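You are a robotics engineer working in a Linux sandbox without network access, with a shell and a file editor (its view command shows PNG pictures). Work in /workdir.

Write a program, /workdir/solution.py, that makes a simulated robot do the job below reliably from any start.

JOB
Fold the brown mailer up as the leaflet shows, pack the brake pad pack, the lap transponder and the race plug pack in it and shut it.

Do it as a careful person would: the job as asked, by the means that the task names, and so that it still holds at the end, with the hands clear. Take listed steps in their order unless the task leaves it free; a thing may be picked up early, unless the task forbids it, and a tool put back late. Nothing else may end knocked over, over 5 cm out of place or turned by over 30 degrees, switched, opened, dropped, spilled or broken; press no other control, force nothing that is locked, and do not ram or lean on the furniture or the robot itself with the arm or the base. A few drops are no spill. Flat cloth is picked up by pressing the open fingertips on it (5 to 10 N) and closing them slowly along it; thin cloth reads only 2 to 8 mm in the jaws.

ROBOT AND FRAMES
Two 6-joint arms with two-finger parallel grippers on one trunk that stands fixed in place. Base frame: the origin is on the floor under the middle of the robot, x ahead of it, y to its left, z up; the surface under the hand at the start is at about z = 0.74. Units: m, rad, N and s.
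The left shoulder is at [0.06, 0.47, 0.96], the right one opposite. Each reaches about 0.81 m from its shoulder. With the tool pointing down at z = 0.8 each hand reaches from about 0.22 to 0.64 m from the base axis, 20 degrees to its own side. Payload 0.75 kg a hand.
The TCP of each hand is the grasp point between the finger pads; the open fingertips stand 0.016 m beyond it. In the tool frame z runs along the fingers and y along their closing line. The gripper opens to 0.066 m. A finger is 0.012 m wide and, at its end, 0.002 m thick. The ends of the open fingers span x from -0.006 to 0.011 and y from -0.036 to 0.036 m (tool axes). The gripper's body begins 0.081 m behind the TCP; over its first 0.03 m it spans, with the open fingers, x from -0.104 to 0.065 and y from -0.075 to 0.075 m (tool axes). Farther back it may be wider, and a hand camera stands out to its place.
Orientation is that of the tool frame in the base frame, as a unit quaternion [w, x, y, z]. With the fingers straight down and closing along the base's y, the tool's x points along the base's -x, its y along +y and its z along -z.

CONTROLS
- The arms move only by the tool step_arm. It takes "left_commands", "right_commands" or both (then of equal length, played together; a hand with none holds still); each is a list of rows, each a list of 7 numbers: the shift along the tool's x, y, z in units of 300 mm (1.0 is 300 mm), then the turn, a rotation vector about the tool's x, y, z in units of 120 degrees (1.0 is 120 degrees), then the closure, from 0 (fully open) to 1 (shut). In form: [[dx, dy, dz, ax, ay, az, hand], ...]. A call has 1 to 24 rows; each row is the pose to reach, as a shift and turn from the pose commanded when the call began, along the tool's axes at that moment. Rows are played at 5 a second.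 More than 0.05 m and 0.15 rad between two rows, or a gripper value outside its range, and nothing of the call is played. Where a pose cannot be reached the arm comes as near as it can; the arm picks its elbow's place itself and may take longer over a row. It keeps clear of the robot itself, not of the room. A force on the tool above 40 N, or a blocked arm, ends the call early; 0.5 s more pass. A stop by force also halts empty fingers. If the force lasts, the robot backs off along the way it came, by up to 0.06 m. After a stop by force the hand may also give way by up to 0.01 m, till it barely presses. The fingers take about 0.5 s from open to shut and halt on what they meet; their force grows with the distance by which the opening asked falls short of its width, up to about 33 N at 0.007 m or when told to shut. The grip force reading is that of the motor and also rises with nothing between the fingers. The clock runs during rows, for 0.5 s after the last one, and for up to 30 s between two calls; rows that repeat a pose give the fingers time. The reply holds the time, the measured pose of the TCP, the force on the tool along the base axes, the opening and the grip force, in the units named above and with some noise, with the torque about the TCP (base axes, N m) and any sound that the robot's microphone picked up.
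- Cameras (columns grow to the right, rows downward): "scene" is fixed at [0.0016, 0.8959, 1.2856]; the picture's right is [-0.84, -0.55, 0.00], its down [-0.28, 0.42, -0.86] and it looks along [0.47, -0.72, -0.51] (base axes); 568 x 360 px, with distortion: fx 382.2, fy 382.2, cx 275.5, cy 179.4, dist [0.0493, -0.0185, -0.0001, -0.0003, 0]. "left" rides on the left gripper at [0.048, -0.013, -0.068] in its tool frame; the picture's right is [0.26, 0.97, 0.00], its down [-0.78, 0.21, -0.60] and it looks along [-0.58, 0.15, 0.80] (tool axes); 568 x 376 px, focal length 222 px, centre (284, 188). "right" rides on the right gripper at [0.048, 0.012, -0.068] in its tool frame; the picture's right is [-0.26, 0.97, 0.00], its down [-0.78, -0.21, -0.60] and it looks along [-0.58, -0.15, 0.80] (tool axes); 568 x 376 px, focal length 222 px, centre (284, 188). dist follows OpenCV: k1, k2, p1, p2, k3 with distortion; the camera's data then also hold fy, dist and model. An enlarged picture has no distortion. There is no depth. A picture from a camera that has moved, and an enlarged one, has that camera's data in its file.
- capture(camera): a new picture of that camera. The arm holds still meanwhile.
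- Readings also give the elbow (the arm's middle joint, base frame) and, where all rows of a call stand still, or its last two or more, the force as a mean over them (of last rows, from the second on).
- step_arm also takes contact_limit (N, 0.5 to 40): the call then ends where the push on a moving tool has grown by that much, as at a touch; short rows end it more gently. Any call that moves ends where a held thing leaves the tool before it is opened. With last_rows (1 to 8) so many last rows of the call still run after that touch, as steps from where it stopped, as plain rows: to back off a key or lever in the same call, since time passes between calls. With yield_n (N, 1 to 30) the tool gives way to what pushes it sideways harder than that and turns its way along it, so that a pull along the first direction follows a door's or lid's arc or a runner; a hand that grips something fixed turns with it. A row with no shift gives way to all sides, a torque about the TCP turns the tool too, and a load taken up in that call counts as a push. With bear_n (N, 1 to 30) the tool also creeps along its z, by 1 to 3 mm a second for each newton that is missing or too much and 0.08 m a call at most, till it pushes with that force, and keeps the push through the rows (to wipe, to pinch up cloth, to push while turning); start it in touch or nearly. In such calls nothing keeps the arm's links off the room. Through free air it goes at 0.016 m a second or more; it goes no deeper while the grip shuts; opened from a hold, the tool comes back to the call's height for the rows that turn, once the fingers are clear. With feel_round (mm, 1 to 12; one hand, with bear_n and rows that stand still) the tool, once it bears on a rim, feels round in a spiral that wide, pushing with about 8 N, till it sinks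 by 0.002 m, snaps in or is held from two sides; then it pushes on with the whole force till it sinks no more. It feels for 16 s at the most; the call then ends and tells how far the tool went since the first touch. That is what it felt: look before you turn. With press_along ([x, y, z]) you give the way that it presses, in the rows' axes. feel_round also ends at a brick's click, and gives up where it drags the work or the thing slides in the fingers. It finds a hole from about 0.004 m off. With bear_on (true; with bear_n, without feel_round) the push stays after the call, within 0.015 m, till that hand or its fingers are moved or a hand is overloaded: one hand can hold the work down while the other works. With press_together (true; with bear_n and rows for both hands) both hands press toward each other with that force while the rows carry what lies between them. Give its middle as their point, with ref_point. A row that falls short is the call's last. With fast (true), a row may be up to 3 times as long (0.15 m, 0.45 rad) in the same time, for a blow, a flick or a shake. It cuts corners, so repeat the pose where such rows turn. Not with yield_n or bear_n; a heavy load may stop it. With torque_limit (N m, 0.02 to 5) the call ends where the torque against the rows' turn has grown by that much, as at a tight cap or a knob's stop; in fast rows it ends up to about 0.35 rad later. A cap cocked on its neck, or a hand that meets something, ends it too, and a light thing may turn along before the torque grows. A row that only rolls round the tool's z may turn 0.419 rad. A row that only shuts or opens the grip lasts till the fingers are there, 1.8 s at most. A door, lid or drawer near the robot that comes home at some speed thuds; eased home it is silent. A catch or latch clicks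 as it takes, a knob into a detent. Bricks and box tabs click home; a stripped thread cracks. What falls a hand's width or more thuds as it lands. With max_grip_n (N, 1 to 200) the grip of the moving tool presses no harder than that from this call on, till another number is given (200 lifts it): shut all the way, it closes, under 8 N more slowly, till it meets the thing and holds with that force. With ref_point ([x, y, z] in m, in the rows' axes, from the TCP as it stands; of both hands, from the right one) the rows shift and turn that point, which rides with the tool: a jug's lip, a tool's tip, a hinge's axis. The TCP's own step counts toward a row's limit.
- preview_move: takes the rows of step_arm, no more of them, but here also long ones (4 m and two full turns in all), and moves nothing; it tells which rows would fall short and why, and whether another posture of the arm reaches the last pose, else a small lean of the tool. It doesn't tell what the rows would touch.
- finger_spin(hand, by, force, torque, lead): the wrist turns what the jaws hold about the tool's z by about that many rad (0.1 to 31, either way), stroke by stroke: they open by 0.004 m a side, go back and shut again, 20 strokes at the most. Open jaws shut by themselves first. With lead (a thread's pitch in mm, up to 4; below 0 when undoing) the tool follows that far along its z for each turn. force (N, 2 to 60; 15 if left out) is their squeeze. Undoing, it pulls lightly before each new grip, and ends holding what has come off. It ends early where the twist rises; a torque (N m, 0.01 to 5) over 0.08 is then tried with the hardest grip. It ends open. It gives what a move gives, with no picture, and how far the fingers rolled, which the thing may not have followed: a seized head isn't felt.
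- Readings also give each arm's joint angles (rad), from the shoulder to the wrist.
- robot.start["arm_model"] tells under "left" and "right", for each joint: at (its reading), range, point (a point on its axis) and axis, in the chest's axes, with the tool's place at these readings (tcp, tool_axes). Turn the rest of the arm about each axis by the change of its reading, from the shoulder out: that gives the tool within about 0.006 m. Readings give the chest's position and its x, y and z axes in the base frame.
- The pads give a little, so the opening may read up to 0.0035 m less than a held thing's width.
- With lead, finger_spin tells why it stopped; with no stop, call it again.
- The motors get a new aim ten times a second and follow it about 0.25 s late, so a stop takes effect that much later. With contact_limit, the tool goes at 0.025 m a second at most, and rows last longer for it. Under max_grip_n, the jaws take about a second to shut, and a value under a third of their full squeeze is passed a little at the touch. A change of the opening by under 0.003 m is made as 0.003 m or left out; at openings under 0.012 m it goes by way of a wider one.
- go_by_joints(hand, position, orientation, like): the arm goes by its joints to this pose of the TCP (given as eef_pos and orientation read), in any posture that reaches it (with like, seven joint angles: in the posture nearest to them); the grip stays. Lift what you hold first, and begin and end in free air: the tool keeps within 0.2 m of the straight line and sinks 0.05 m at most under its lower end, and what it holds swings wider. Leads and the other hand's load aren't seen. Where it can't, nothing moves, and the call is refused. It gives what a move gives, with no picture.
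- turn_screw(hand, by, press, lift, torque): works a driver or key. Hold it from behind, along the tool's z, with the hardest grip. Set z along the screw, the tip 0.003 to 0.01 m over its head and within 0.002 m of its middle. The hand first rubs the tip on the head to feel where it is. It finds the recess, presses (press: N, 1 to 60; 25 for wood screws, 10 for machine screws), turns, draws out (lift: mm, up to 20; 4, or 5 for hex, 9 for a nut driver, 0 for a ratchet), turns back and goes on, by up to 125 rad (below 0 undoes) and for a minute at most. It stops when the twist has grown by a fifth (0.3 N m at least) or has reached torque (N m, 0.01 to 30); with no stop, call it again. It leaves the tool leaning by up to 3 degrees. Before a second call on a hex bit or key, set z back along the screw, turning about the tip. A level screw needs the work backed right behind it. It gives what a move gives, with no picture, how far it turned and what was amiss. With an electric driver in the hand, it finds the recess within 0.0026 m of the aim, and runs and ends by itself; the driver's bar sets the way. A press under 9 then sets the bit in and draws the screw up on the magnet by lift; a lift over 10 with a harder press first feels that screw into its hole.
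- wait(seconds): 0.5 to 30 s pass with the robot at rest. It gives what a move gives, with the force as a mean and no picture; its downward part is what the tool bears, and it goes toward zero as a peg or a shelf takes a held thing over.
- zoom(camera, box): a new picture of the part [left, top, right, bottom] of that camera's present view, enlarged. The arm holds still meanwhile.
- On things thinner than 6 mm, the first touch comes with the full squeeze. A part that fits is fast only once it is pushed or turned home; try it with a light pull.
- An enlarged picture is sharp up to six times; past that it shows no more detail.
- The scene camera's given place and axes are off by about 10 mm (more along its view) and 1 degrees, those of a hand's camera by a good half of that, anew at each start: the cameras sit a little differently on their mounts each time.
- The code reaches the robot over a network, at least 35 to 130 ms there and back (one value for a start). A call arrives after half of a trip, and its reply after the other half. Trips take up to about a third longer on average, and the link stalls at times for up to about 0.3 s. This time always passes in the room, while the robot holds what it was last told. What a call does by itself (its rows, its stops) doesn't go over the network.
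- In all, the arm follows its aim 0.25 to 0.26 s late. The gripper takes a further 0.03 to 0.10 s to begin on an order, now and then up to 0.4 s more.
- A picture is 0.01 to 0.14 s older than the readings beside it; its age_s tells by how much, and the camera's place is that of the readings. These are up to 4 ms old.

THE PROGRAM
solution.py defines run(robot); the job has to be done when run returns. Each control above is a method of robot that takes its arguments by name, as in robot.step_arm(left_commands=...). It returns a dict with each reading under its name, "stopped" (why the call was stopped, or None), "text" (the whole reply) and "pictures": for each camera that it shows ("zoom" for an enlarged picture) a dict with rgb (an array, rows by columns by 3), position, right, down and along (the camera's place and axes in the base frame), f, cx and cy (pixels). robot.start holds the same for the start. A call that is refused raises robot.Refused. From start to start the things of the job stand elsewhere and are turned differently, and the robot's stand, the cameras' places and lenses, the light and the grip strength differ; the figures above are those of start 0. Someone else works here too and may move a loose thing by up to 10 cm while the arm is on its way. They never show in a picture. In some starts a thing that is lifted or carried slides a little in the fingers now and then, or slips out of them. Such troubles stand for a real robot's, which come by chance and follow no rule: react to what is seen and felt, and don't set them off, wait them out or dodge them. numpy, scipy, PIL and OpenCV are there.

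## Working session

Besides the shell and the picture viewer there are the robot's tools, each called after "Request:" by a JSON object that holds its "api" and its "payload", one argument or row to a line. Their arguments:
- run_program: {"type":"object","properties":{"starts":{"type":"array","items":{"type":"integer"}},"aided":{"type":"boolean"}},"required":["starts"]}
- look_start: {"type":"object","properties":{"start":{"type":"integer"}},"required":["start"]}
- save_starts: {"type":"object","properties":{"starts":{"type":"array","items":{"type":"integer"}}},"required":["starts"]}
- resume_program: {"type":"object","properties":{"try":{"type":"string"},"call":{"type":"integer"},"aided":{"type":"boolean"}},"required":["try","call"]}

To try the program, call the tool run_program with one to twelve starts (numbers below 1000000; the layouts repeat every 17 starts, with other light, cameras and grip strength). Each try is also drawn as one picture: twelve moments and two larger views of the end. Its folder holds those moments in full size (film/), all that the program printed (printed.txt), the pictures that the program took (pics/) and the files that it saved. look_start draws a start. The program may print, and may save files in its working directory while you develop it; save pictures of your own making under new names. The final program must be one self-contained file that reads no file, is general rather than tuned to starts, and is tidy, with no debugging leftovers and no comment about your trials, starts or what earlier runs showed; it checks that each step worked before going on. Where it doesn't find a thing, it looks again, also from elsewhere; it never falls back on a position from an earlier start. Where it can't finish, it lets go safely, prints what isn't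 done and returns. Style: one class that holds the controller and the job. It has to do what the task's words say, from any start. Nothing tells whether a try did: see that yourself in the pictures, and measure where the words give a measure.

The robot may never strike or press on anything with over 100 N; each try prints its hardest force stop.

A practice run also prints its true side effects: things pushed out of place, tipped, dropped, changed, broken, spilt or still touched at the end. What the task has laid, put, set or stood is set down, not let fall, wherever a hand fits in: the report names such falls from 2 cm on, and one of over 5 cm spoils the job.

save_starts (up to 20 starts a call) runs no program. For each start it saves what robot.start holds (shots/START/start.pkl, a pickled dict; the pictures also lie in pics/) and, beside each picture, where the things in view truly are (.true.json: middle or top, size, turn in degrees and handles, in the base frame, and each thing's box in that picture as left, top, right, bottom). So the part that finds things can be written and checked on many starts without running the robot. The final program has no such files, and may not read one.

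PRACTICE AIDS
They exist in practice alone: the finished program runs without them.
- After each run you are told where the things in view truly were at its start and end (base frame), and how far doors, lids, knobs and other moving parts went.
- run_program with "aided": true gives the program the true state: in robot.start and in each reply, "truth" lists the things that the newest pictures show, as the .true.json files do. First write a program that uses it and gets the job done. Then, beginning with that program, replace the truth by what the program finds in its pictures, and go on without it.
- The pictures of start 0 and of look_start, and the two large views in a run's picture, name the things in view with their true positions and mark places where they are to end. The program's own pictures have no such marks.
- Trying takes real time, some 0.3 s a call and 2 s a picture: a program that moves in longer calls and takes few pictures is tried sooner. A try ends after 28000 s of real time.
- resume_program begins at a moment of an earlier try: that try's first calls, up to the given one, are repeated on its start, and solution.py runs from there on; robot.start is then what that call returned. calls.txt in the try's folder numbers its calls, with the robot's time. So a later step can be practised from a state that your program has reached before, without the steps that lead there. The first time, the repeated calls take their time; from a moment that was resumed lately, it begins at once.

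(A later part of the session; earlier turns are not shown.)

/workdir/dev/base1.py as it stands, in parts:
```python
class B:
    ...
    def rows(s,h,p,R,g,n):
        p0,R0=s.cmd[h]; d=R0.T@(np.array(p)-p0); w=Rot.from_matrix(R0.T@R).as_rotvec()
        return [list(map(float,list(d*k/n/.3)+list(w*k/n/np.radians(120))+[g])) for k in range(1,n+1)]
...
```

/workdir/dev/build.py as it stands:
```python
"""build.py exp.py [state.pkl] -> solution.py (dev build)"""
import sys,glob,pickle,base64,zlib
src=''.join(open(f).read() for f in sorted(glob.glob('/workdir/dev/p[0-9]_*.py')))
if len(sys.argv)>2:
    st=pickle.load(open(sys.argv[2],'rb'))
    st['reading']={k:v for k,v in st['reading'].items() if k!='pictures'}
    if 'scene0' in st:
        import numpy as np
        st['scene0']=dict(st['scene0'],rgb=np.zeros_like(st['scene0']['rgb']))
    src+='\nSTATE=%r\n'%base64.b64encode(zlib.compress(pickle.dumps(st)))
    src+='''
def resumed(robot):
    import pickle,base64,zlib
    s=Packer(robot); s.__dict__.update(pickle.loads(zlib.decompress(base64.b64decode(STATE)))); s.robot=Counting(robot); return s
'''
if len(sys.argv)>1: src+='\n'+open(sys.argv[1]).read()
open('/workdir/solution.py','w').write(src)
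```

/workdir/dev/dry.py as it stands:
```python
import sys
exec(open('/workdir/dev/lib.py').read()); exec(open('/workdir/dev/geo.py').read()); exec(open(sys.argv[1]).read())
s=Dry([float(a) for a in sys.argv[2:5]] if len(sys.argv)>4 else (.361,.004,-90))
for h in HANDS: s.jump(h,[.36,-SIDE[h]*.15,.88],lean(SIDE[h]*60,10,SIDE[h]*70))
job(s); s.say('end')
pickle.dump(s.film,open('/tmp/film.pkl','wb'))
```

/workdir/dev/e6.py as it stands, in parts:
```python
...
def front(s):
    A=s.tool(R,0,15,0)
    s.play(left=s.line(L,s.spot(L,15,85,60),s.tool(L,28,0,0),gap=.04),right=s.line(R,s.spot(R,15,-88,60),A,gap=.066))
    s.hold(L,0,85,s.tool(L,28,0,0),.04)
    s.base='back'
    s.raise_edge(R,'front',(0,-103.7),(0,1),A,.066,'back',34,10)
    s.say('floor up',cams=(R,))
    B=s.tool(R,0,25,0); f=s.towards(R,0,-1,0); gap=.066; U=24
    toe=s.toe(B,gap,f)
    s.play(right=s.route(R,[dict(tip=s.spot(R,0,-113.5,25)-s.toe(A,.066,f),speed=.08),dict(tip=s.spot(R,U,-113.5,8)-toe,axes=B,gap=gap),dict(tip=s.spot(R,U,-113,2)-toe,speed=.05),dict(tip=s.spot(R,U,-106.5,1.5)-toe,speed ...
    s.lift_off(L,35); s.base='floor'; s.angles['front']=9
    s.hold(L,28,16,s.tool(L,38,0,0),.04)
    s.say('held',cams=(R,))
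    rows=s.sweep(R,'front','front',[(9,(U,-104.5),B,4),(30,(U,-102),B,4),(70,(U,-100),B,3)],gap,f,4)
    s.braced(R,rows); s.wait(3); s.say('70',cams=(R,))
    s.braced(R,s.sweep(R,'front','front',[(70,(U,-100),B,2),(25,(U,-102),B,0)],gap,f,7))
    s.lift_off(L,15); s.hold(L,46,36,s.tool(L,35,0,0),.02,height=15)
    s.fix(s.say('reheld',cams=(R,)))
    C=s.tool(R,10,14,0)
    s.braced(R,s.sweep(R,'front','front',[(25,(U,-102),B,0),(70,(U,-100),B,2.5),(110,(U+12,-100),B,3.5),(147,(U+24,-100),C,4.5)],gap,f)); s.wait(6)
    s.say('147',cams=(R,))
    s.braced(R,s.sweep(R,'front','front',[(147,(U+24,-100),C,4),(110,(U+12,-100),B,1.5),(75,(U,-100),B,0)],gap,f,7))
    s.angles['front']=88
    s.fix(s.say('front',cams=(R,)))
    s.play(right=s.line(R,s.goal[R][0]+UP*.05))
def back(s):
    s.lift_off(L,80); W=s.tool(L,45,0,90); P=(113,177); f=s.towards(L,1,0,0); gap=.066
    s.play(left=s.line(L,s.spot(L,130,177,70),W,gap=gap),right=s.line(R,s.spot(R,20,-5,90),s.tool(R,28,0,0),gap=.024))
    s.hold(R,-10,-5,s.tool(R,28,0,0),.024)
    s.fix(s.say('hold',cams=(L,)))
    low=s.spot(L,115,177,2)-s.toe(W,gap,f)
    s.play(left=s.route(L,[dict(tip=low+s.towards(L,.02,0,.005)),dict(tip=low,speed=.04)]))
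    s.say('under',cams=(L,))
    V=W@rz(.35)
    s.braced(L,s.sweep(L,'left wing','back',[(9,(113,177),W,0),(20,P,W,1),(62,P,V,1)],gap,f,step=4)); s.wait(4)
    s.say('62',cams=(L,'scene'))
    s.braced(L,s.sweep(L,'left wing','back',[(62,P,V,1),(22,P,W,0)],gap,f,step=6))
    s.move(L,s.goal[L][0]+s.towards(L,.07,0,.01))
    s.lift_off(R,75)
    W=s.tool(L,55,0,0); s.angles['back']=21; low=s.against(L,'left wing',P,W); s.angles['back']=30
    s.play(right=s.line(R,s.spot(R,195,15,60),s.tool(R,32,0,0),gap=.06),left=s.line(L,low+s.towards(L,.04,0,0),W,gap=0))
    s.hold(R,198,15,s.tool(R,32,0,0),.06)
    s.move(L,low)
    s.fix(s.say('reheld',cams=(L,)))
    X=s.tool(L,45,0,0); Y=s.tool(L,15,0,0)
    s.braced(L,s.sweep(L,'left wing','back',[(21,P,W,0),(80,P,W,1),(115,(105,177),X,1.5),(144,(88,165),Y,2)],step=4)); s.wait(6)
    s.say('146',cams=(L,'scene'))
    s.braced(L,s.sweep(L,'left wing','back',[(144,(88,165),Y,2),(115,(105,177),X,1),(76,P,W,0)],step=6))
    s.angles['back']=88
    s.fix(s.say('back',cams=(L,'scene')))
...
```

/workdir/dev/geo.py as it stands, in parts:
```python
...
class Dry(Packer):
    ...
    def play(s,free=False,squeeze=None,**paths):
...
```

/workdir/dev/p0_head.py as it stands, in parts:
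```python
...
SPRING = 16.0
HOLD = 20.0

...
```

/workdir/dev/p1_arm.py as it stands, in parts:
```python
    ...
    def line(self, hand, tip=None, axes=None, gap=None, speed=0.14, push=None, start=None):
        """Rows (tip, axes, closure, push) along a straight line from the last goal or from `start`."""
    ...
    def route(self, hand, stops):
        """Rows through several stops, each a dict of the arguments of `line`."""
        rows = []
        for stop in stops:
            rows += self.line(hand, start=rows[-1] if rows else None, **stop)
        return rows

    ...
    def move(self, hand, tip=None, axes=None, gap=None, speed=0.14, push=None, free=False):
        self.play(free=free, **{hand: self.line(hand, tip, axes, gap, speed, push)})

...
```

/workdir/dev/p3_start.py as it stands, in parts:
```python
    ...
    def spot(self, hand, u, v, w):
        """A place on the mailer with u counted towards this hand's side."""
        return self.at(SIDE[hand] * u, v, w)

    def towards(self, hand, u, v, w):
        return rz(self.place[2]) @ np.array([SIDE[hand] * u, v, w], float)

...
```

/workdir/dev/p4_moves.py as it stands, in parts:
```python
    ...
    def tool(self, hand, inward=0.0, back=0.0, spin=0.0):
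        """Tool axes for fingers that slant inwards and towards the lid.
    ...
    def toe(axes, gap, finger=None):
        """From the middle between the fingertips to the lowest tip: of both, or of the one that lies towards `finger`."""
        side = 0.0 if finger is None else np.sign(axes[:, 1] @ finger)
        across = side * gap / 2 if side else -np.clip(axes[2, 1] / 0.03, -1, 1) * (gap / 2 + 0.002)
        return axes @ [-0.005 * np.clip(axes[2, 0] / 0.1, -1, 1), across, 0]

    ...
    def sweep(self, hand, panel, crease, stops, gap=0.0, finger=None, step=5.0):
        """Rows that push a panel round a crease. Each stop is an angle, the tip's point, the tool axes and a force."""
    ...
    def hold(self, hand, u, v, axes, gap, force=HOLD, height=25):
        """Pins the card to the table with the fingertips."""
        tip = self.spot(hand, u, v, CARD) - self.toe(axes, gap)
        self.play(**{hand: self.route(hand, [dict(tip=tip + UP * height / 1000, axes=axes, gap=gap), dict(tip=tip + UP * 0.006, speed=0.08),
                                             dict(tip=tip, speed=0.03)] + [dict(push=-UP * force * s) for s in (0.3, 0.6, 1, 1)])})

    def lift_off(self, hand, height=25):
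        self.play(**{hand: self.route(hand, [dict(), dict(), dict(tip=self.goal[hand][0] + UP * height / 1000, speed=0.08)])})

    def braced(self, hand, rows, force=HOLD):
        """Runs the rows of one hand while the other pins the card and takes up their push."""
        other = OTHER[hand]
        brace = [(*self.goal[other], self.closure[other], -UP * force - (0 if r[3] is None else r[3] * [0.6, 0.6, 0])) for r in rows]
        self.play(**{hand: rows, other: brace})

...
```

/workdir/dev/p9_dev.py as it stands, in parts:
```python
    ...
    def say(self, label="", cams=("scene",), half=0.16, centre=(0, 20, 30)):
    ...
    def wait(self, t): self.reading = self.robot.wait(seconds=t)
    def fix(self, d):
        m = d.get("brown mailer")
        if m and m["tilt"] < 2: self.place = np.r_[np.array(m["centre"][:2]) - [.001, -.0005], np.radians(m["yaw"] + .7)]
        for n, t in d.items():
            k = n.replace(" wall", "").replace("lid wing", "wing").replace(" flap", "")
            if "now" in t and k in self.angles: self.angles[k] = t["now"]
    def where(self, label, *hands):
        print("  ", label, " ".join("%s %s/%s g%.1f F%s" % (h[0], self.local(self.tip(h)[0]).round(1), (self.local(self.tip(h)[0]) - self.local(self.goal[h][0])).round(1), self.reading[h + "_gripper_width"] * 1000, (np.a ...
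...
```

Request:
{"api": "resume_program", "payload": {
  "try": "015_start5",
  "call": 30,
  "aided": true
}}

```text
start 5: the program ran to its end; ended at 140 s after 56 calls; force stops 0; side effects: post box right inner is still touched; picture: runs/031_start5/film.png
truly, at the start (base frame, m): brown mailer middle [0.361, 0.004, 0.741], turned -90.0 degrees; brake pad pack middle [0.498, 0.306, 0.748], turned 74.0 degrees; brown mailer inside top [0.365, 0.004, 0.743], turned -90.0 degrees; lap transponder middle [0.56, -0.348, 0.749], turned 84.0 degrees; race plug pack middle [0.412, -0.36, 0.751], turned 53.0 degrees; brown mailer left outer wall middle [0.362, 0.122, 0.741], turned to -0.0 degrees (shut 90.0, open 0.0); brown mailer left front ear middle [0.28, 0.113, 0.741], turned to -0.0 degrees (shut 90.0, open 0.0); brown mailer front wall middle [0.278, 0.005, 0.741], turned to 0.0 degrees (shut 90.0, open 0.0); brown mailer left wall top middle [0.363, 0.155, 0.741], turned to 0.0 degrees (shut 90.0, open 0.0); brown mailer left back ear middle [0.444, 0.112, 0.741], turned to 0.0 degrees (shut 90.0, open 0.0); brown mailer back wall middle [0.445, 0.003, 0.741], turned to -0.0 degrees (shut 90.0, open 0.0); brown mailer left inner wall middle [0.363, 0.187, 0.741], turned to 0.0 degrees (shut 90.0, open 0.0); brown mailer right outer wall middle [0.361, -0.114, 0.741], turned to -0.0 degrees (shut 90.0, open 0.0); brown mailer right front ear middle [0.279, -0.104, 0.741], turned to -0.0 degrees (shut 90.0, open 0.0); brown mailer left lid wing middle [0.528, 0.101, 0.741], turned to 0.0 degrees (shut 90.0, open 0.0); brown mailer lid middle [0.527, 0.003, 0.741], turned to -0.0 degrees (shut 90.0, open 0.0)
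truly, at the end (base frame, m): brown mailer middle [0.395, 0.004, 0.742], turned -88.0 degrees; brake pad pack middle [0.498, 0.306, 0.748], turned 74.0 degrees; brown mailer inside top [0.399, 0.004, 0.743], turned -88.0 degrees; lap transponder middle [0.56, -0.348, 0.749], turned 84.0 degrees; race plug pack middle [0.412, -0.36, 0.751], turned 53.0 degrees; brown mailer right inner wall middle [0.401, -0.179, 0.741], turned to 0.1 degrees (shut 90.0, open 0.0); brown mailer right wall top middle [0.4, -0.147, 0.741], turned to -0.1 degrees (shut 90.0, open 0.0); brown mailer right outer wall middle [0.399, -0.114, 0.742], turned to -0.0 degrees (shut 90.0, open 0.0); brown mailer right front ear middle [0.339, -0.107, 0.769], turned to -0.2 degrees (shut 90.0, open 0.0); brown mailer right back ear middle [0.48, -0.102, 0.747], turned to 0.1 degrees (shut 90.0, open 0.0); brown mailer left back ear middle [0.473, 0.115, 0.747], turned to -0.1 degrees (shut 90.0, open 0.0); brown mailer left lid wing middle [0.555, 0.106, 0.77], turned to 17.8 degrees (shut 90.0, open 0.0); brown mailer left outer wall middle [0.392, 0.121, 0.742], turned to 0.5 degrees (shut 90.0, open 0.0); brown mailer left wall top middle [0.39, 0.154, 0.742], turned to -0.1 degrees (shut 90.0, open 0.0); brown mailer left inner wall middle [0.389, 0.187, 0.742], turned to -0.1 degrees (shut 90.0, open 0.0); brown mailer left front ear middle [0.332, 0.11, 0.769], turned to -0.2 degrees (shut 90.0, open 0.0)
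truly, parts that move: brown mailer left outer wall turns from 90 (shut) to 0 (open) degrees: -0 at the start, -0 to 3.3 on the way, 0.5 at the end; brown mailer left front ear turns from 90 (shut) to 0 (open) degrees: -0 at the start, -0.2 to -0 on the way, -0.2 at the end; brown mailer front wall turns from 90 (shut) to 0 (open) degrees: 0 at the start, 0 to 134.1 on the way, 78.1 at the end; brown mailer left wall top turns from 90 (shut) to 0 (open) degrees: 0 at the start, -0.1 to 0 on the way, -0.1 at the end; brown mailer left back ear turns from 90 (shut) to 0 (open) degrees: 0 at the start, -0.1 to 0 on the way, -0.1 at the end; brown mailer back wall turns from 90 (shut) to 0 (open) degrees: -0 at the start, -0 to 31.4 on the way, 6.1 at the end; brown mailer left inner wall turns from 90 (shut) to 0 (open) degrees: 0 at the start, -0.1 to 0 on the way, -0.1 at the end; brown mailer right outer wall turns from 90 (shut) to 0 (open) degrees: -0 at the start, -0 to 3.2 on the way, -0 at the end
   edge l [ 7.1 85.5  4. ]/[ 2.7  0.5 -1.1] g40.1 F[-2.  5. 20.] r [ -0.9 -71.    8.9]/[-0.9  0.8  0.3] g66.0 F[ 12. -16.   2.]
[raised t=52] BW=31.4 FW=6.0 LOW=3.3 ROW=3.2 | M [ 2.  5. 30.] 0.3 t32 | l [ 7.1 85.9  4.1]/[ 2.7  0.9 -1.1] r [ -1.1 -45.7  94. ]/[-0.2 -0.9 -3. ]
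[floor up t=55] BW=9.9 FW=1.3 LOW=2.1 ROW=2.1 | M [ 2. -2. 11.] 0.3 t10 | l [ 6.9 85.8  4. ]/[ 2.5  0.8 -1.1] r [ -1.7 -80.6  36.9]/[-0.8  0.1 -1.2]
[held t=62] BW=9.7 FW=10.9 LOW=0.8 ROW=0.7 | M [ 2. -3.  1.] 0.3 t0 | l [-20.8  19.3   5.6]/[ 3.3  3.3 -0.3] r [ 23.  -76.9  15.1]/[-1.  -0.3 -0.3]
[70 t=69] BW=9.7 FW=64.5 LOW=0.8 ROW=0.7 | M [ 2. -3.  1.] 0.3 t0 | l [-21.   19.3   5.5]/[ 3.1  3.3 -0.3] r [ 21.6 -45.7  56.1]/[-2.4 -4.5 -1.9]
[reheld t=74] BW=9.5 FW=34.1 LOW=0.7 | M [ 1. -4.  1.] -0.7 t0 | l [-42.1  39.4   5.2]/[-0.2  3.4 -0.5] r [ 22.7 -71.1  28.3]/[-1.3  0.2  0.7]
[147 t=87] BW=9.5 FW=134.1 | M [3. 4. 1.] 1.3 t0 | l [-42.   45.9   5.2]/[ 0.4  4.7 -0.5] r [43.1 11.5 36.4]/[-4.9 -3.7  0.2]
[front t=90] BW=9.5 FW=78.3 | M [3. 4. 1.] 1.3 t0 | l [-42.   45.9   5.1]/[ 0.4  4.7 -0.5] r [ 23.8 -38.   58.3]/[-0.2 -0.6 -1. ]
DUMP front t 91.2 calls 31
[hold t=100] BW=9.3 FW=78.2 | M [1. 2. 1.] -0.7 t0 | l [-129.2  177.6   71.4]/[0.8 0.6 1.4] r [-15.1  -4.6   4.8]/[-0.7  0.4 -0.4]
[under t=101] BW=9.3 FW=78.2 | M [-0.  1.  1.] -0.7 t0 | l [-91.  177.9  27.6]/[0.6 0.9 2.3] r [-15.2  -5.6   4.8]/[-0.7  0.4 -0.4]
[62 t=109] BW=8.2 FW=78.2 LLW=16.3 | M [-0.  1.  1.] -0.7 t0 | l [-88.3 109.5 125.5]/[ 2.8 -1.2 -0.9] r [-15.4  -5.6   4.7]/[-0.9  0.4 -0.4]
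[reheld t=122] BW=6.1 LLW=21.4 lid=-1.6 | M [-0.  4.  2.] -0.7 t0 | l [-121.2  185.8   16.4]/[-8.2  5.6  0.3] r [193.7  15.1   5.5]/[-0.1  0.1  0.1]
[146 t=136] FW=78.1 | M [-0.  0.  2.] -0.7 t0 | l [-86.1 -38.9  65.5]/[ 2.4 -3.7 -1.7] r [194.5  12.2   5.5]/[-0.1  0.2  0. ]
[back t=139] LLW=17.8 | M [-0.  0.  2.] -0.7 t0 | l [-116.1   86.5  119.6]/[-0.8  1.8 -0.9] r [194.5  12.3   5.5]/[-0.1  0.3  0. ]
DUMP back t 139.3 calls 56
```

```bash
cd /workdir && sed -i 's/^HOLD = 20.0/HOLD = 25.0/' dev/p0_head.py && sed -i 's/r\[3\] \* \[0.6, 0.6, 0\]/r[3] * [0.9, 0.9, 0]/' dev/p4_moves.py && python3 - <<'E'
s=open('dev/e6.py').read()
i=s.index("def back(s)"); j=s.index("def job")
s=s[:i]+'''def back(s):
    s.lift_off(L,80); W=s.tool(L,48,14,0); P=(60,236)
    s.play(left=s.line(L,s.spot(L,90,226,80),W,gap=0),right=s.line(R,s.spot(R,20,-8,90),s.tool(R,28,0,0),gap=.02))
    s.hold(R,-10,-10,s.tool(R,28,0,0),.02)
    s.fix(s.say('hold',cams=(L,)))
    low=s.spot(L,66,233,3)-s.toe(W,0)
    s.play(left=s.route(L,[dict(tip=low+s.towards(L,.015,0,.005)),dict(tip=low,speed=.04)]))
    s.say('under',cams=(L,))
    V=s.tool(L,55,0,0)
    s.braced(L,s.sweep(L,'tuck','back',[(7,(64,236),W,0),(14,P,W,0.5),(25,P,W,1),(45,(58,232),V,1),(78,(58,228),V,1)],step=3)); s.wait(4)
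    s.say('78',cams=(L,'scene'))
    s.braced(L,s.sweep(L,'tuck','back',[(78,(58,228),V,1),(36,(58,232),V,0)],step=5))
    s.lift_off(R,75)
    s.move(R,s.spot(R,195,15,60),s.tool(R,32,0,0),gap=.06)
    s.hold(R,198,15,s.tool(R,32,0,0),.06)
    s.fix(s.say('reheld',cams=(L,)))
    X=s.tool(L,45,-10,0); Y=s.tool(L,15,0,0)
    s.braced(L,s.sweep(L,'tuck','back',[(36,(58,232),V,0),(80,(58,228),V,1),(120,(50,228),X,1),(149,(30,224),Y,1)],step=4)); s.wait(6)
    s.say('146',cams=(L,'scene'))
    s.braced(L,s.sweep(L,'tuck','back',[(149,(30,224),Y,1),(120,(50,228),X,1),(76,(58,228),V,0)],step=5))
    s.angles['back']=88
    s.fix(s.say('back',cams=(L,'scene')))
'''+s[j:]
s=s.replace("""    s.braced(R,s.sweep(R,'front','front',[(25,(U,-102),B,0),(70,(U,-100),B,2.5),(110,(U+12,-100),B,3.5),(147,(U+24,-100),C,4.5)],gap,f)); s.wait(6)
""","""    rows=s.sweep(R,'front','front',[(25,(U,-102),B,0),(70,(U,-100),B,4),(110,(U+12,-100),B,4.5),(152,(U+24,-100),C,5)],gap,f)
    for a,b in ((0,9),(9,17),(17,21),(21,24),(24,99)): s.braced(R,rows[a:b]); s.say('seg',cams=(R,)); s.where('',L,R)
    s.wait(6)
""").replace("(147,(U+24,-100),C,4)","(152,(U+24,-100),C,4)")
open('dev/e6.py','w').write(s)
E
python3 dev/dry.py dev/e6.py .39 0 -90 | tail -13; python3 dev/build.py dev/e6.py runs/015_start5/moved.pkl
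```

```text
seg            t= 40 hands 4
seg            t= 41 hands 5
seg            t= 42 hands -9
seg            t= 43 hands -14; r f front 1
147            t= 49 
front          t= 52 hands -11; r f front 1
hold           t= 59 r f front 3; hands 3
under          t= 61 l UNREACHABLE -1000; r f front 3; l limit 5
78             t= 70 l UNREACHABLE -1000; l f tuck -1; l limit 1; r f front 3; r rail lid 4; r rail right wing 10
reheld         t= 79 l UNREACHABLE -1000; l f tuck -5; r f right inner 1; r f front 3; l limit 5; r rail lid 9
146            t= 91 l f tuck -1; r f right inner 1; l limit 4
back           t= 95 l f tuck -1; r f right inner 1
end            t= 95 
```

```bash
cd /workdir && ls dev && cat dev/p0_head.py dev/p1_arm.py
```

```text
ba0.py
base0.py
base1.py
build.py
cal0.py
dry.py
e1.py
e2.py
e3.py
e4.py
e5.py
e6.py
e7.py
e8.py
e9.py
fing0.py
geo.py
id0.py
id1.py
kin.py
lib.py
p0_head.py
p1_arm.py
p2_see.py
p3_start.py
p4_moves.py
p9_dev.py
pics.py
vis0.py
"""Folds a roll-end mailer from its flat blank, packs three things in it and shuts it.

Lengths are in metres and angles in degrees unless a name says otherwise. Places on the mailer are
given in millimetres in its own frame: u along the floor panel to the right, v towards the lid and
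w up from the table.
"""
import cv2
import numpy as np
from scipy.ndimage import map_coordinates
from scipy.optimize import least_squares
from scipy.spatial.transform import Rotation

HANDS = ("left", "right")
SIDE = {"left": -1, "right": 1}
OTHER = {"left": "right", "right": "left"}
TABLE = 0.74
UP = np.array([0.0, 0, 1])
SPRING = 16.0
HOLD = 25.0

# The arm: shoulder places, links, joint ranges and how the soft joints behave.
SHOULDER = {"left": np.array([0.06, 0.47, 0.9599]), "right": np.array([0.06, -0.47, 0.9599])}
JOINT_SIGN = {"left": np.array([-1.0, 1, 1, -1, 1, -1]), "right": np.ones(6)}
UPPER_ARM, FOREARM, HAND = np.array([0.0595, 0, 0.3]), 0.3, 0.1997
JOINT_LOW = np.array([-3.02, -1.78, 0.1, -3.0, -1.78, -3.0])
JOINT_HIGH = np.array([3.02, 1.19, 3.07, 3.0, 2.16, 3.0])
STIFFNESS = np.array([77.0, 300, 340, 65, 150, 20])
DEAD_BAND = np.array([0.0022, 0.0117, 0.0068, 0.0015, 0.004, 0.0015])
SAG = np.array([0, 0.0026, 0.0026, 0.01, 0.008, 0])
TIP = np.array([0.003, 0, 0.016])
FULL_OPEN = 0.066

# The hand cameras on their mounts, in the tool frame.
MOUNT = {
    "left": (np.array([0.0475, -0.0125, -0.0685]),
             np.array([[0.2564, -0.7755, -0.577], [0.9666, 0.2055, 0.1532], [0, -0.597, 0.8022]])),
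    "right": (np.array([0.0475, 0.0125, -0.0685]),
              np.array([[-0.2564, -0.7755, -0.577], [0.9666, -0.2055, -0.1532], [0, -0.597, 0.8022]])),
}

# The right half of the blank: for each panel its parent, hinge point, hinge axis and outline.
CARD = 2.8
PANELS = {
    "floor": (None, (0, 0), (1, 0), [(-88.3, -54.1), (88.3, -54.1), (88.3, 54.1), (-88.3, 54.1)]),
    "front": ("floor", (0, -54.1), (-1, 0),
              [(-85, -112.8), (-10.6, -112.8), (-9.2, -107.4), (-5.3, -103.5), (0, -102.1), (5.3, -103.5),
               (9.2, -107.4), (10.6, -112.8), (85, -112.8), (85, -54.1), (-85, -54.1)]),
    "back": ("floor", (0, 54.1), (1, 0), [(-85, 54.1), (85, 54.1), (85, 113), (-85, 113)]),
    "lid": ("back", (0, 113), (1, 0), [(-77.3, 113), (77.3, 113), (77.3, 217.3), (-77.3, 217.3)]),
    "tuck": ("lid", (0, 217.3), (1, 0),
             [(72.4, 217.3), (72.4, 250.5), (70.9, 258.2), (66.5, 264.7), (60, 269.1), (52.4, 270.6), (-52.4, 270.6),
              (-60, 269.1), (-66.5, 264.7), (-70.9, 258.2), (-72.4, 250.5), (-72.4, 217.3)]),
}
SIDE_PANELS = {
    "front ear": ("front", 85, [(85, -110.8), (109.5, -109.2), (134.5, -95), (134.5, -60.4), (131.4, -57.2), (85, -57.2)]),
    "back ear": ("back", 85, [(85, 57.2), (131.4, 57.2), (134.5, 60.4), (134.5, 95), (109.5, 109.2), (85, 110.8)]),
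    "outer": ("floor", 88.3, [(88.3, -55.4), (147.4, -55.4), (147.4, 55.4), (88.3, 55.4)]),
    "top": ("outer", 147.4, [(147.4, -51.1), (154, -51.1), (154, 51.1), (147.4, 51.1)]),
    "inner": ("top", 154, [(154, -51.1), (210.5, -48.3), (210.5, 48.3), (154, 51.1)]),
    "wing": ("lid", 77.3, [(77.3, 115), (82, 115.7), (92.9, 120.1), (103, 127.6), (115.2, 141.3), (126.9, 159.6),
                           (126.9, 193.6), (77.3, 211)]),
}
for _side, _word in ((-1, "left "), (1, "right ")):
    for _name, (_parent, _u, _outline) in SIDE_PANELS.items():
        PANELS[_word + _name] = (_word + _parent if _parent in SIDE_PANELS else _parent, (_side * _u, 0), (0, -_side),
                                 [(_side * u, v) for u, v in _outline][::_side])
SLOTS = [[(a * u, b * v) for u, v in ((79.2, 17), (79.2, 39.5), (83.8, 39.5), (83.8, 17))][::a * b]
         for a in (-1, 1) for b in (-1, 1)]


def rx(a):
    c, s = np.cos(a), np.sin(a)
    return np.array([[1.0, 0, 0], [0, c, -s], [0, s, c]])


def ry(a):
    c, s = np.cos(a), np.sin(a)
    return np.array([[c, 0, s], [0, 1.0, 0], [-s, 0, c]])


def rz(a):
    c, s = np.cos(a), np.sin(a)
    return np.array([[c, -s, 0], [s, c, 0], [0, 0, 1.0]])


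def turn(vector):
    return cv2.Rodrigues(np.array(vector, float))[0]


def turn_vector(matrix):
    return Rotation.from_matrix(matrix).as_rotvec()


def unit(vector):
    vector = np.asarray(vector, float)
    return vector / np.linalg.norm(vector, axis=-1, keepdims=True)


def wrap(angle):
    return (angle + np.pi) % (2 * np.pi) - np.pi


def lean(towards, tilt, roll=0.0):
    """Tool axes with the fingers tilted from straight down towards an azimuth, then rolled."""
    return rz(np.radians(towards)) @ ry(np.radians(180 - tilt)) @ rz(np.radians(roll))


def chain(hand, q):
    """The TCP, the tool axes and each joint's point and axis at these joint angles."""
    r0 = rz(q[0])
    r1 = r0 @ ry(q[1])
    r2 = r1 @ ry(q[2])
    r3 = r2 @ rz(q[3])
    r4 = r3 @ ry(q[4])
    axes = r4 @ rz(q[5])
    elbow = SHOULDER[hand] + r1 @ UPPER_ARM
    wrist = elbow + r2[:, 2] * FOREARM
    points = np.array([SHOULDER[hand], SHOULDER[hand], elbow, wrist, wrist, wrist])
    hinges = np.array([r0[:, 2], r0[:, 1], r0[:, 1], r2[:, 2], r3[:, 1], r4[:, 2]])
    return wrist + axes[:, 2] * HAND, axes, points, hinges


def weight_torque(hand, q):
    """The torque of the arm's own weight on each joint."""
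    tcp, _, points, hinges = chain(hand, q)
    middles = [(points[1] + points[2]) / 2, (points[2] + points[3]) / 2, 0.55 * points[3] + 0.45 * tcp]
    torque = np.zeros(6)
    for middle, weight, joints in zip(middles, (7.8, 5.9, 7.8), (2, 3, 6)):
        arm = middle - points[:joints]
        torque[:joints] += weight * (arm[:, 0] * hinges[:joints, 1] - arm[:, 1] * hinges[:joints, 0])
    return torque


def solve_joints(hand, tcp, axes, near):
    """The joint angles nearest to `near` that reach this pose, or None."""
    w = tcp - axes[:, 2] * HAND - SHOULDER[hand]
    reach, upper = np.hypot(w[0], w[1]), np.linalg.norm(UPPER_ARM)
    crank = np.arctan2(UPPER_ARM[0], UPPER_ARM[2])
    cosine = (reach ** 2 + w[2] ** 2 - upper ** 2 - FOREARM ** 2) / (2 * upper * FOREARM)
    if abs(cosine) > 0.995:
        return None
    bend = np.arccos(cosine)
    q0, q2 = np.arctan2(w[1], w[0]), bend + crank
    q1 = np.arctan2(reach, w[2]) - np.arctan2(FOREARM * np.sin(bend), upper + FOREARM * np.cos(bend)) - crank
    m = (rz(q0) @ ry(q1 + q2)).T @ axes
    q3, q4, q5 = np.arctan2(m[1, 2], m[0, 2]), np.arccos(np.clip(m[2, 2], -1, 1)), np.arctan2(m[2, 1], -m[2, 0])
    both = [near + wrap(np.array(q) - near) for q in ((q0, q1, q2, q3, q4, q5), (q0, q1, q2, q3 + np.pi, -q4, q5 + np.pi))]
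    return min(both, key=lambda q: np.abs(q - near).sum())


def panel_frames(angles, base="floor"):
    """For each panel the shift and turn from its place on the flat blank to its folded place, with `base` lying flat."""
    frames = {"floor": (np.zeros(3), np.eye(3))}
    for name, (parent, point, axis, _) in PANELS.items():
        if parent:
            shift, axes = frames[parent]
            hinge, fold = np.array([*point, CARD / 2]), turn(np.array([*axis, 0]) * np.radians(angles[name]))
            frames[name] = (shift + axes @ (hinge - fold @ hinge), axes @ fold)
    origin, back = frames[base]
    return {name: ((shift - origin) @ back, back.T @ axes) for name, (shift, axes) in frames.items()}


def project(view, points):
    """Pixel places and depths of points in a picture."""
    d = (points - view["at"]) @ view["axes"]
    depth = d[..., 2]
    x, y = d[..., 0] / np.maximum(depth, 1e-3), d[..., 1] / np.maximum(depth, 1e-3)
    if "dist" in view:
        k1, k2, p1, p2, k3 = view["dist"][:5]
        r2 = np.minimum(x * x + y * y, 1.5)
        gain = 1 + r2 * (k1 + r2 * (k2 + r2 * k3))
        x, y = x * gain + 2 * p1 * x * y + p2 * (r2 + 2 * x * x), y * gain + p1 * (r2 + 2 * y * y) + 2 * p2 * x * y
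    return np.stack([view["cx"] + view["f"] * x, view["cy"] + view.get("fy", view["f"]) * y], -1), depth


def sample(image, pixels):
    """Interpolated values of an image; NaN outside it."""
    where = [pixels[..., 1] - 0.5, pixels[..., 0] - 0.5]
    if image.ndim == 2:
        return map_coordinates(image, where, order=1, cval=np.nan)
    return np.stack([map_coordinates(image[..., k], where, order=1, cval=np.nan) for k in range(image.shape[2])], -1)


class Stuck(Exception):
    """A step did not work and cannot be made good."""


class Packer:
    def __init__(self, robot):
        self.robot = robot
        self.reading = robot.start
        self.closure = {h: 0.0 for h in HANDS}
        self.error = {h: np.zeros(18) for h in HANDS}
        self.scene_error = np.zeros(6)
        arm = np.r_[0.006, 0.008, 0.008, 0.02, 0.035, 0.035, [0.004] * 3, [0.006] * 3, [0.008] * 3, 0.001, 0.001, 0.003]
        self.belief = np.zeros(45), np.diag(np.r_[1, 1, 1, arm, arm, [0.012] * 3, [0.015] * 3] ** -2.0)
        self.servo = {h: np.r_[DEAD_BAND, SAG] for h in HANDS}
        self.bearing = {h: None for h in HANDS}
        self.servo_log = {h: [] for h in HANDS}
        self.aim = {h: chain(h, self.joints(h) - SAG * weight_torque(h, self.joints(h)))[:2] for h in HANDS}
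        self.goal = {h: self.tip(h) for h in HANDS}
        self.place = np.zeros(3)
        self.angles = {name: 0.0 for name in PANELS}
        self.base = "floor"

    # ---------------------------------------------------------------- the arms

    def joints(self, hand):
        """The joint angles as read, sharpened with the finer reading of the TCP."""
        q = np.array(self.reading[hand + "_joint angles"])[[0, 1, 3, 4, 5, 6]] * JOINT_SIGN[hand]
        tcp, _, points, hinges = chain(hand, q)
        jacobian = np.cross(hinges, tcp - points).T
        miss = np.array(self.reading[hand + "_eef_pos"]) - tcp
        return q + jacobian.T @ np.linalg.solve(jacobian @ jacobian.T + 0.02 * np.eye(3), miss)

    def true_tool(self, hand, q, error=None, torque=None):
        """Where the TCP and the tool axes really are when the joints read q."""
        e = self.error[hand] if error is None else error
        bent = q + e[:6]
        bent[[1, 2, 4]] += e[15:18] * (weight_torque(hand, q) if torque is None else torque)[[1, 2, 4]]
        tcp, axes = chain(hand, bent)[:2]
        return tcp + e[6:9], axes

    def tip(self, hand):
        """The place between the fingertips and the tool axes, as they really are."""
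        tcp, axes = self.true_tool(hand, self.joints(hand))
        return tcp + axes @ TIP, axes

    def joints_for(self, hand, tip, axes, near):
        """The joint readings that put the fingertips at this pose, or None where they cannot."""
        e = self.error[hand]
        q = solve_joints(hand, tip - axes @ TIP - e[6:9], axes, near + e[:6])
        if q is None:
            return None
        q = q - e[:6]
        q[[1, 2, 4]] -= e[15:18] * weight_torque(hand, q)[[1, 2, 4]]
        return q if np.all((q > JOINT_LOW) & (q < JOINT_HIGH)) else None

    def line(self, hand, tip=None, axes=None, gap=None, speed=0.14, push=None, start=None):
        """Rows (tip, axes, closure, push) along a straight line from the last goal or from `start`."""
        p0, r0, c0 = start[:3] if start else (*self.goal[hand], self.closure[hand])
        tip, axes = p0 if tip is None else np.asarray(tip, float), r0 if axes is None else axes
        closure = c0 if gap is None else float(np.clip(1 - gap / FULL_OPEN, 0, 1))
        swing = turn_vector(r0.T @ axes)
        count = int(np.ceil(max(np.linalg.norm(tip - p0) / (speed * 0.2), np.linalg.norm(swing) / 0.11, 1)))
        return [(p0 + (tip - p0) * s, r0 @ turn(swing * s), closure, push) for s in np.arange(1, count + 1) / count]

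    def route(self, hand, stops):
        """Rows through several stops, each a dict of the arguments of `line`."""
        rows = []
        for stop in stops:
            rows += self.line(hand, start=rows[-1] if rows else None, **stop)
        return rows

    def commands(self, hand, rows):
        """The poses to command so that the soft joints follow these rows in spite of friction and sag."""
        band, sag = self.servo[hand][:6], self.servo[hand][6:]
        q, out = self.joints(hand), []
        rest, lead = self.bearing[hand] or (q, np.zeros(6))
        for tip, axes, closure, push in rows:
            q = self.joints_for(hand, tip, axes, q)
            if q is None:
                raise Stuck("the %s arm cannot reach %s" % (hand, np.round(tip, 3)))
            moving = np.abs(q - rest) > 0.0006
            lead = np.where(moving, np.sign(q - rest), lead)
            rest = np.where(moving, q, rest)
            torque = weight_torque(hand, q)
            aim = q + lead * band - sag * torque
            if push is not None:
                tcp, _, points, hinges = chain(hand, q)
                aim += np.cross(hinges, tcp + axes @ TIP - points) @ push / STIFFNESS
            out.append((*chain(hand, aim)[:2], closure, q, lead, torque))
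        self.bearing[hand] = None if rows[-1][3] is None else (rest, lead)
        return out

    def play(self, free=False, squeeze=None, **paths):
        """Runs the rows of one hand or both. With `free` nothing is touched, and the servo model learns."""
        count = max(len(rows) for rows in paths.values())
        paths = {h: rows + rows[-1:] * (count - len(rows)) for h, rows in paths.items()}
        plans = {h: self.commands(h, rows) for h, rows in paths.items()}
        steps, before = [], {h: self.aim[h] for h in plans}
        for k in range(count):
            now = {h: plans[h][k] for h in plans}
            swings = {h: turn_vector(before[h][1].T @ now[h][1]) for h in plans}
            parts = int(np.ceil(max(max(np.linalg.norm(now[h][0] - before[h][0]) / 0.047,
                                        np.linalg.norm(swings[h]) / 0.143, 1) for h in plans)))
            for s in np.arange(1, parts + 1) / parts:
                steps.append({h: (before[h][0] + (now[h][0] - before[h][0]) * s, before[h][1] @ turn(swings[h] * s),
                                  now[h][2]) for h in plans})
            before = now
        for h, rows in paths.items():
            self.goal[h], self.closure[h] = rows[-1][:2], rows[-1][2]
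        size = int(np.ceil(len(steps) / np.ceil(len(steps) / 24)))
        for first in range(0, len(steps), size):
            self.send(steps[first:first + size], squeeze)
        if free:
            for h in plans:
                self.learn_servo(h, plans[h])

    def send(self, steps, squeeze=None):
        calls = {} if squeeze is None else {"max_grip_n": float(squeeze)}
        for h in steps[0]:
            tcp, axes = self.aim[h]
            calls[h + "_commands"] = [
                [*map(float, axes.T @ (s[h][0] - tcp) / 0.3), *map(float, turn_vector(axes.T @ s[h][1]) / np.radians(120)),
                 float(s[h][2])] for s in steps]
            self.aim[h] = steps[-1][h][:2]
        self.reading = self.robot.step_arm(**calls)
        notes = self.reading["text"].split("time:")[0] + " ".join(k for k in self.reading if "reach" in k)
        if self.reading["stopped"] or "reach" in notes:
            self.trouble(self.reading["text"])
            for h in HANDS:
                if h in steps[0] or h in (self.reading["stopped"] or ""):
                    self.aim[h] = chain(h, self.joints(h))[:2]

    def learn_servo(self, hand, plan):
        """Fits each joint's dead band and sag to where free moves have come to rest."""
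        q, lead, torque = plan[-1][3:]
        aim = solve_joints(hand, *self.aim[hand], q)
        if aim is None or len(plan) < 3:
            return
        steady = (lead * (q - plan[max(len(plan) - 5, 0)][3]) > 0.012) & (abs(q[4]) > 0.25)
        self.servo_log[hand].append((self.joints(hand) - aim, lead, torque, steady))
        miss, lead, torque, steady = (np.array(column) for column in zip(*self.servo_log[hand]))
        for j, noise in ((0, 0.002), (1, 0.0015), (2, 0.002), (4, 0.0035)):
            rows = np.c_[-lead[:, j], torque[:, j]][steady[:, j]] / noise
            prior = np.diag([1 / (0.25 * DEAD_BAND[j]), 1 / (0.3 * SAG[j] + 1e-9)])
            wanted = np.r_[miss[steady[:, j], j] / noise, prior @ [DEAD_BAND[j], SAG[j]]]
            self.servo[hand][[j, 6 + j]] = np.linalg.lstsq(np.vstack([rows, prior]), wanted, rcond=None)[0]

    def move(self, hand, tip=None, axes=None, gap=None, speed=0.14, push=None, free=False):
        self.play(free=free, **{hand: self.line(hand, tip, axes, gap, speed, push)})

    def settle(self, hand, within=0.0008, tries=3):
        """Works the fingertips onto their goal in free air."""
        tip, axes = self.goal[hand]
        for _ in range(tries):
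            if np.linalg.norm(self.tip(hand)[0] - tip) < within:
                break
            self.play(**{hand: [(tip, axes, self.closure[hand], None)] * 2})

    def grip(self, hand, gap, squeeze=None, rows=3):
        closure = float(np.clip(1 - gap / FULL_OPEN, 0, 1))
        self.closure[hand] = closure
        self.send([{hand: (*self.aim[hand], closure)}] * rows, squeeze)

    def jump(self, hand, tip, axes, near=None):
        """Goes to a pose by the joints, after which the commanded pose is known exactly."""
        q = self.joints_for(hand, np.asarray(tip, float), axes, self.joints(hand) if near is None else near)
        if q is None:
            raise Stuck("the %s arm cannot reach %s" % (hand, np.round(tip, 3)))
        tcp, aimed = chain(hand, q - self.servo[hand][6:] * weight_torque(hand, q))[:2]
        x, y, z, w = map(float, Rotation.from_matrix(aimed).as_quat())
        self.reading = self.robot.go_by_joints(hand=hand, position=list(map(float, tcp)), orientation=[w, x, y, z],
                                               like=list(map(float, np.insert(q * JOINT_SIGN[hand], 2, 0))))
        self.aim[hand], self.goal[hand], self.bearing[hand] = (tcp, aimed), (np.asarray(tip, float), axes), None
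```

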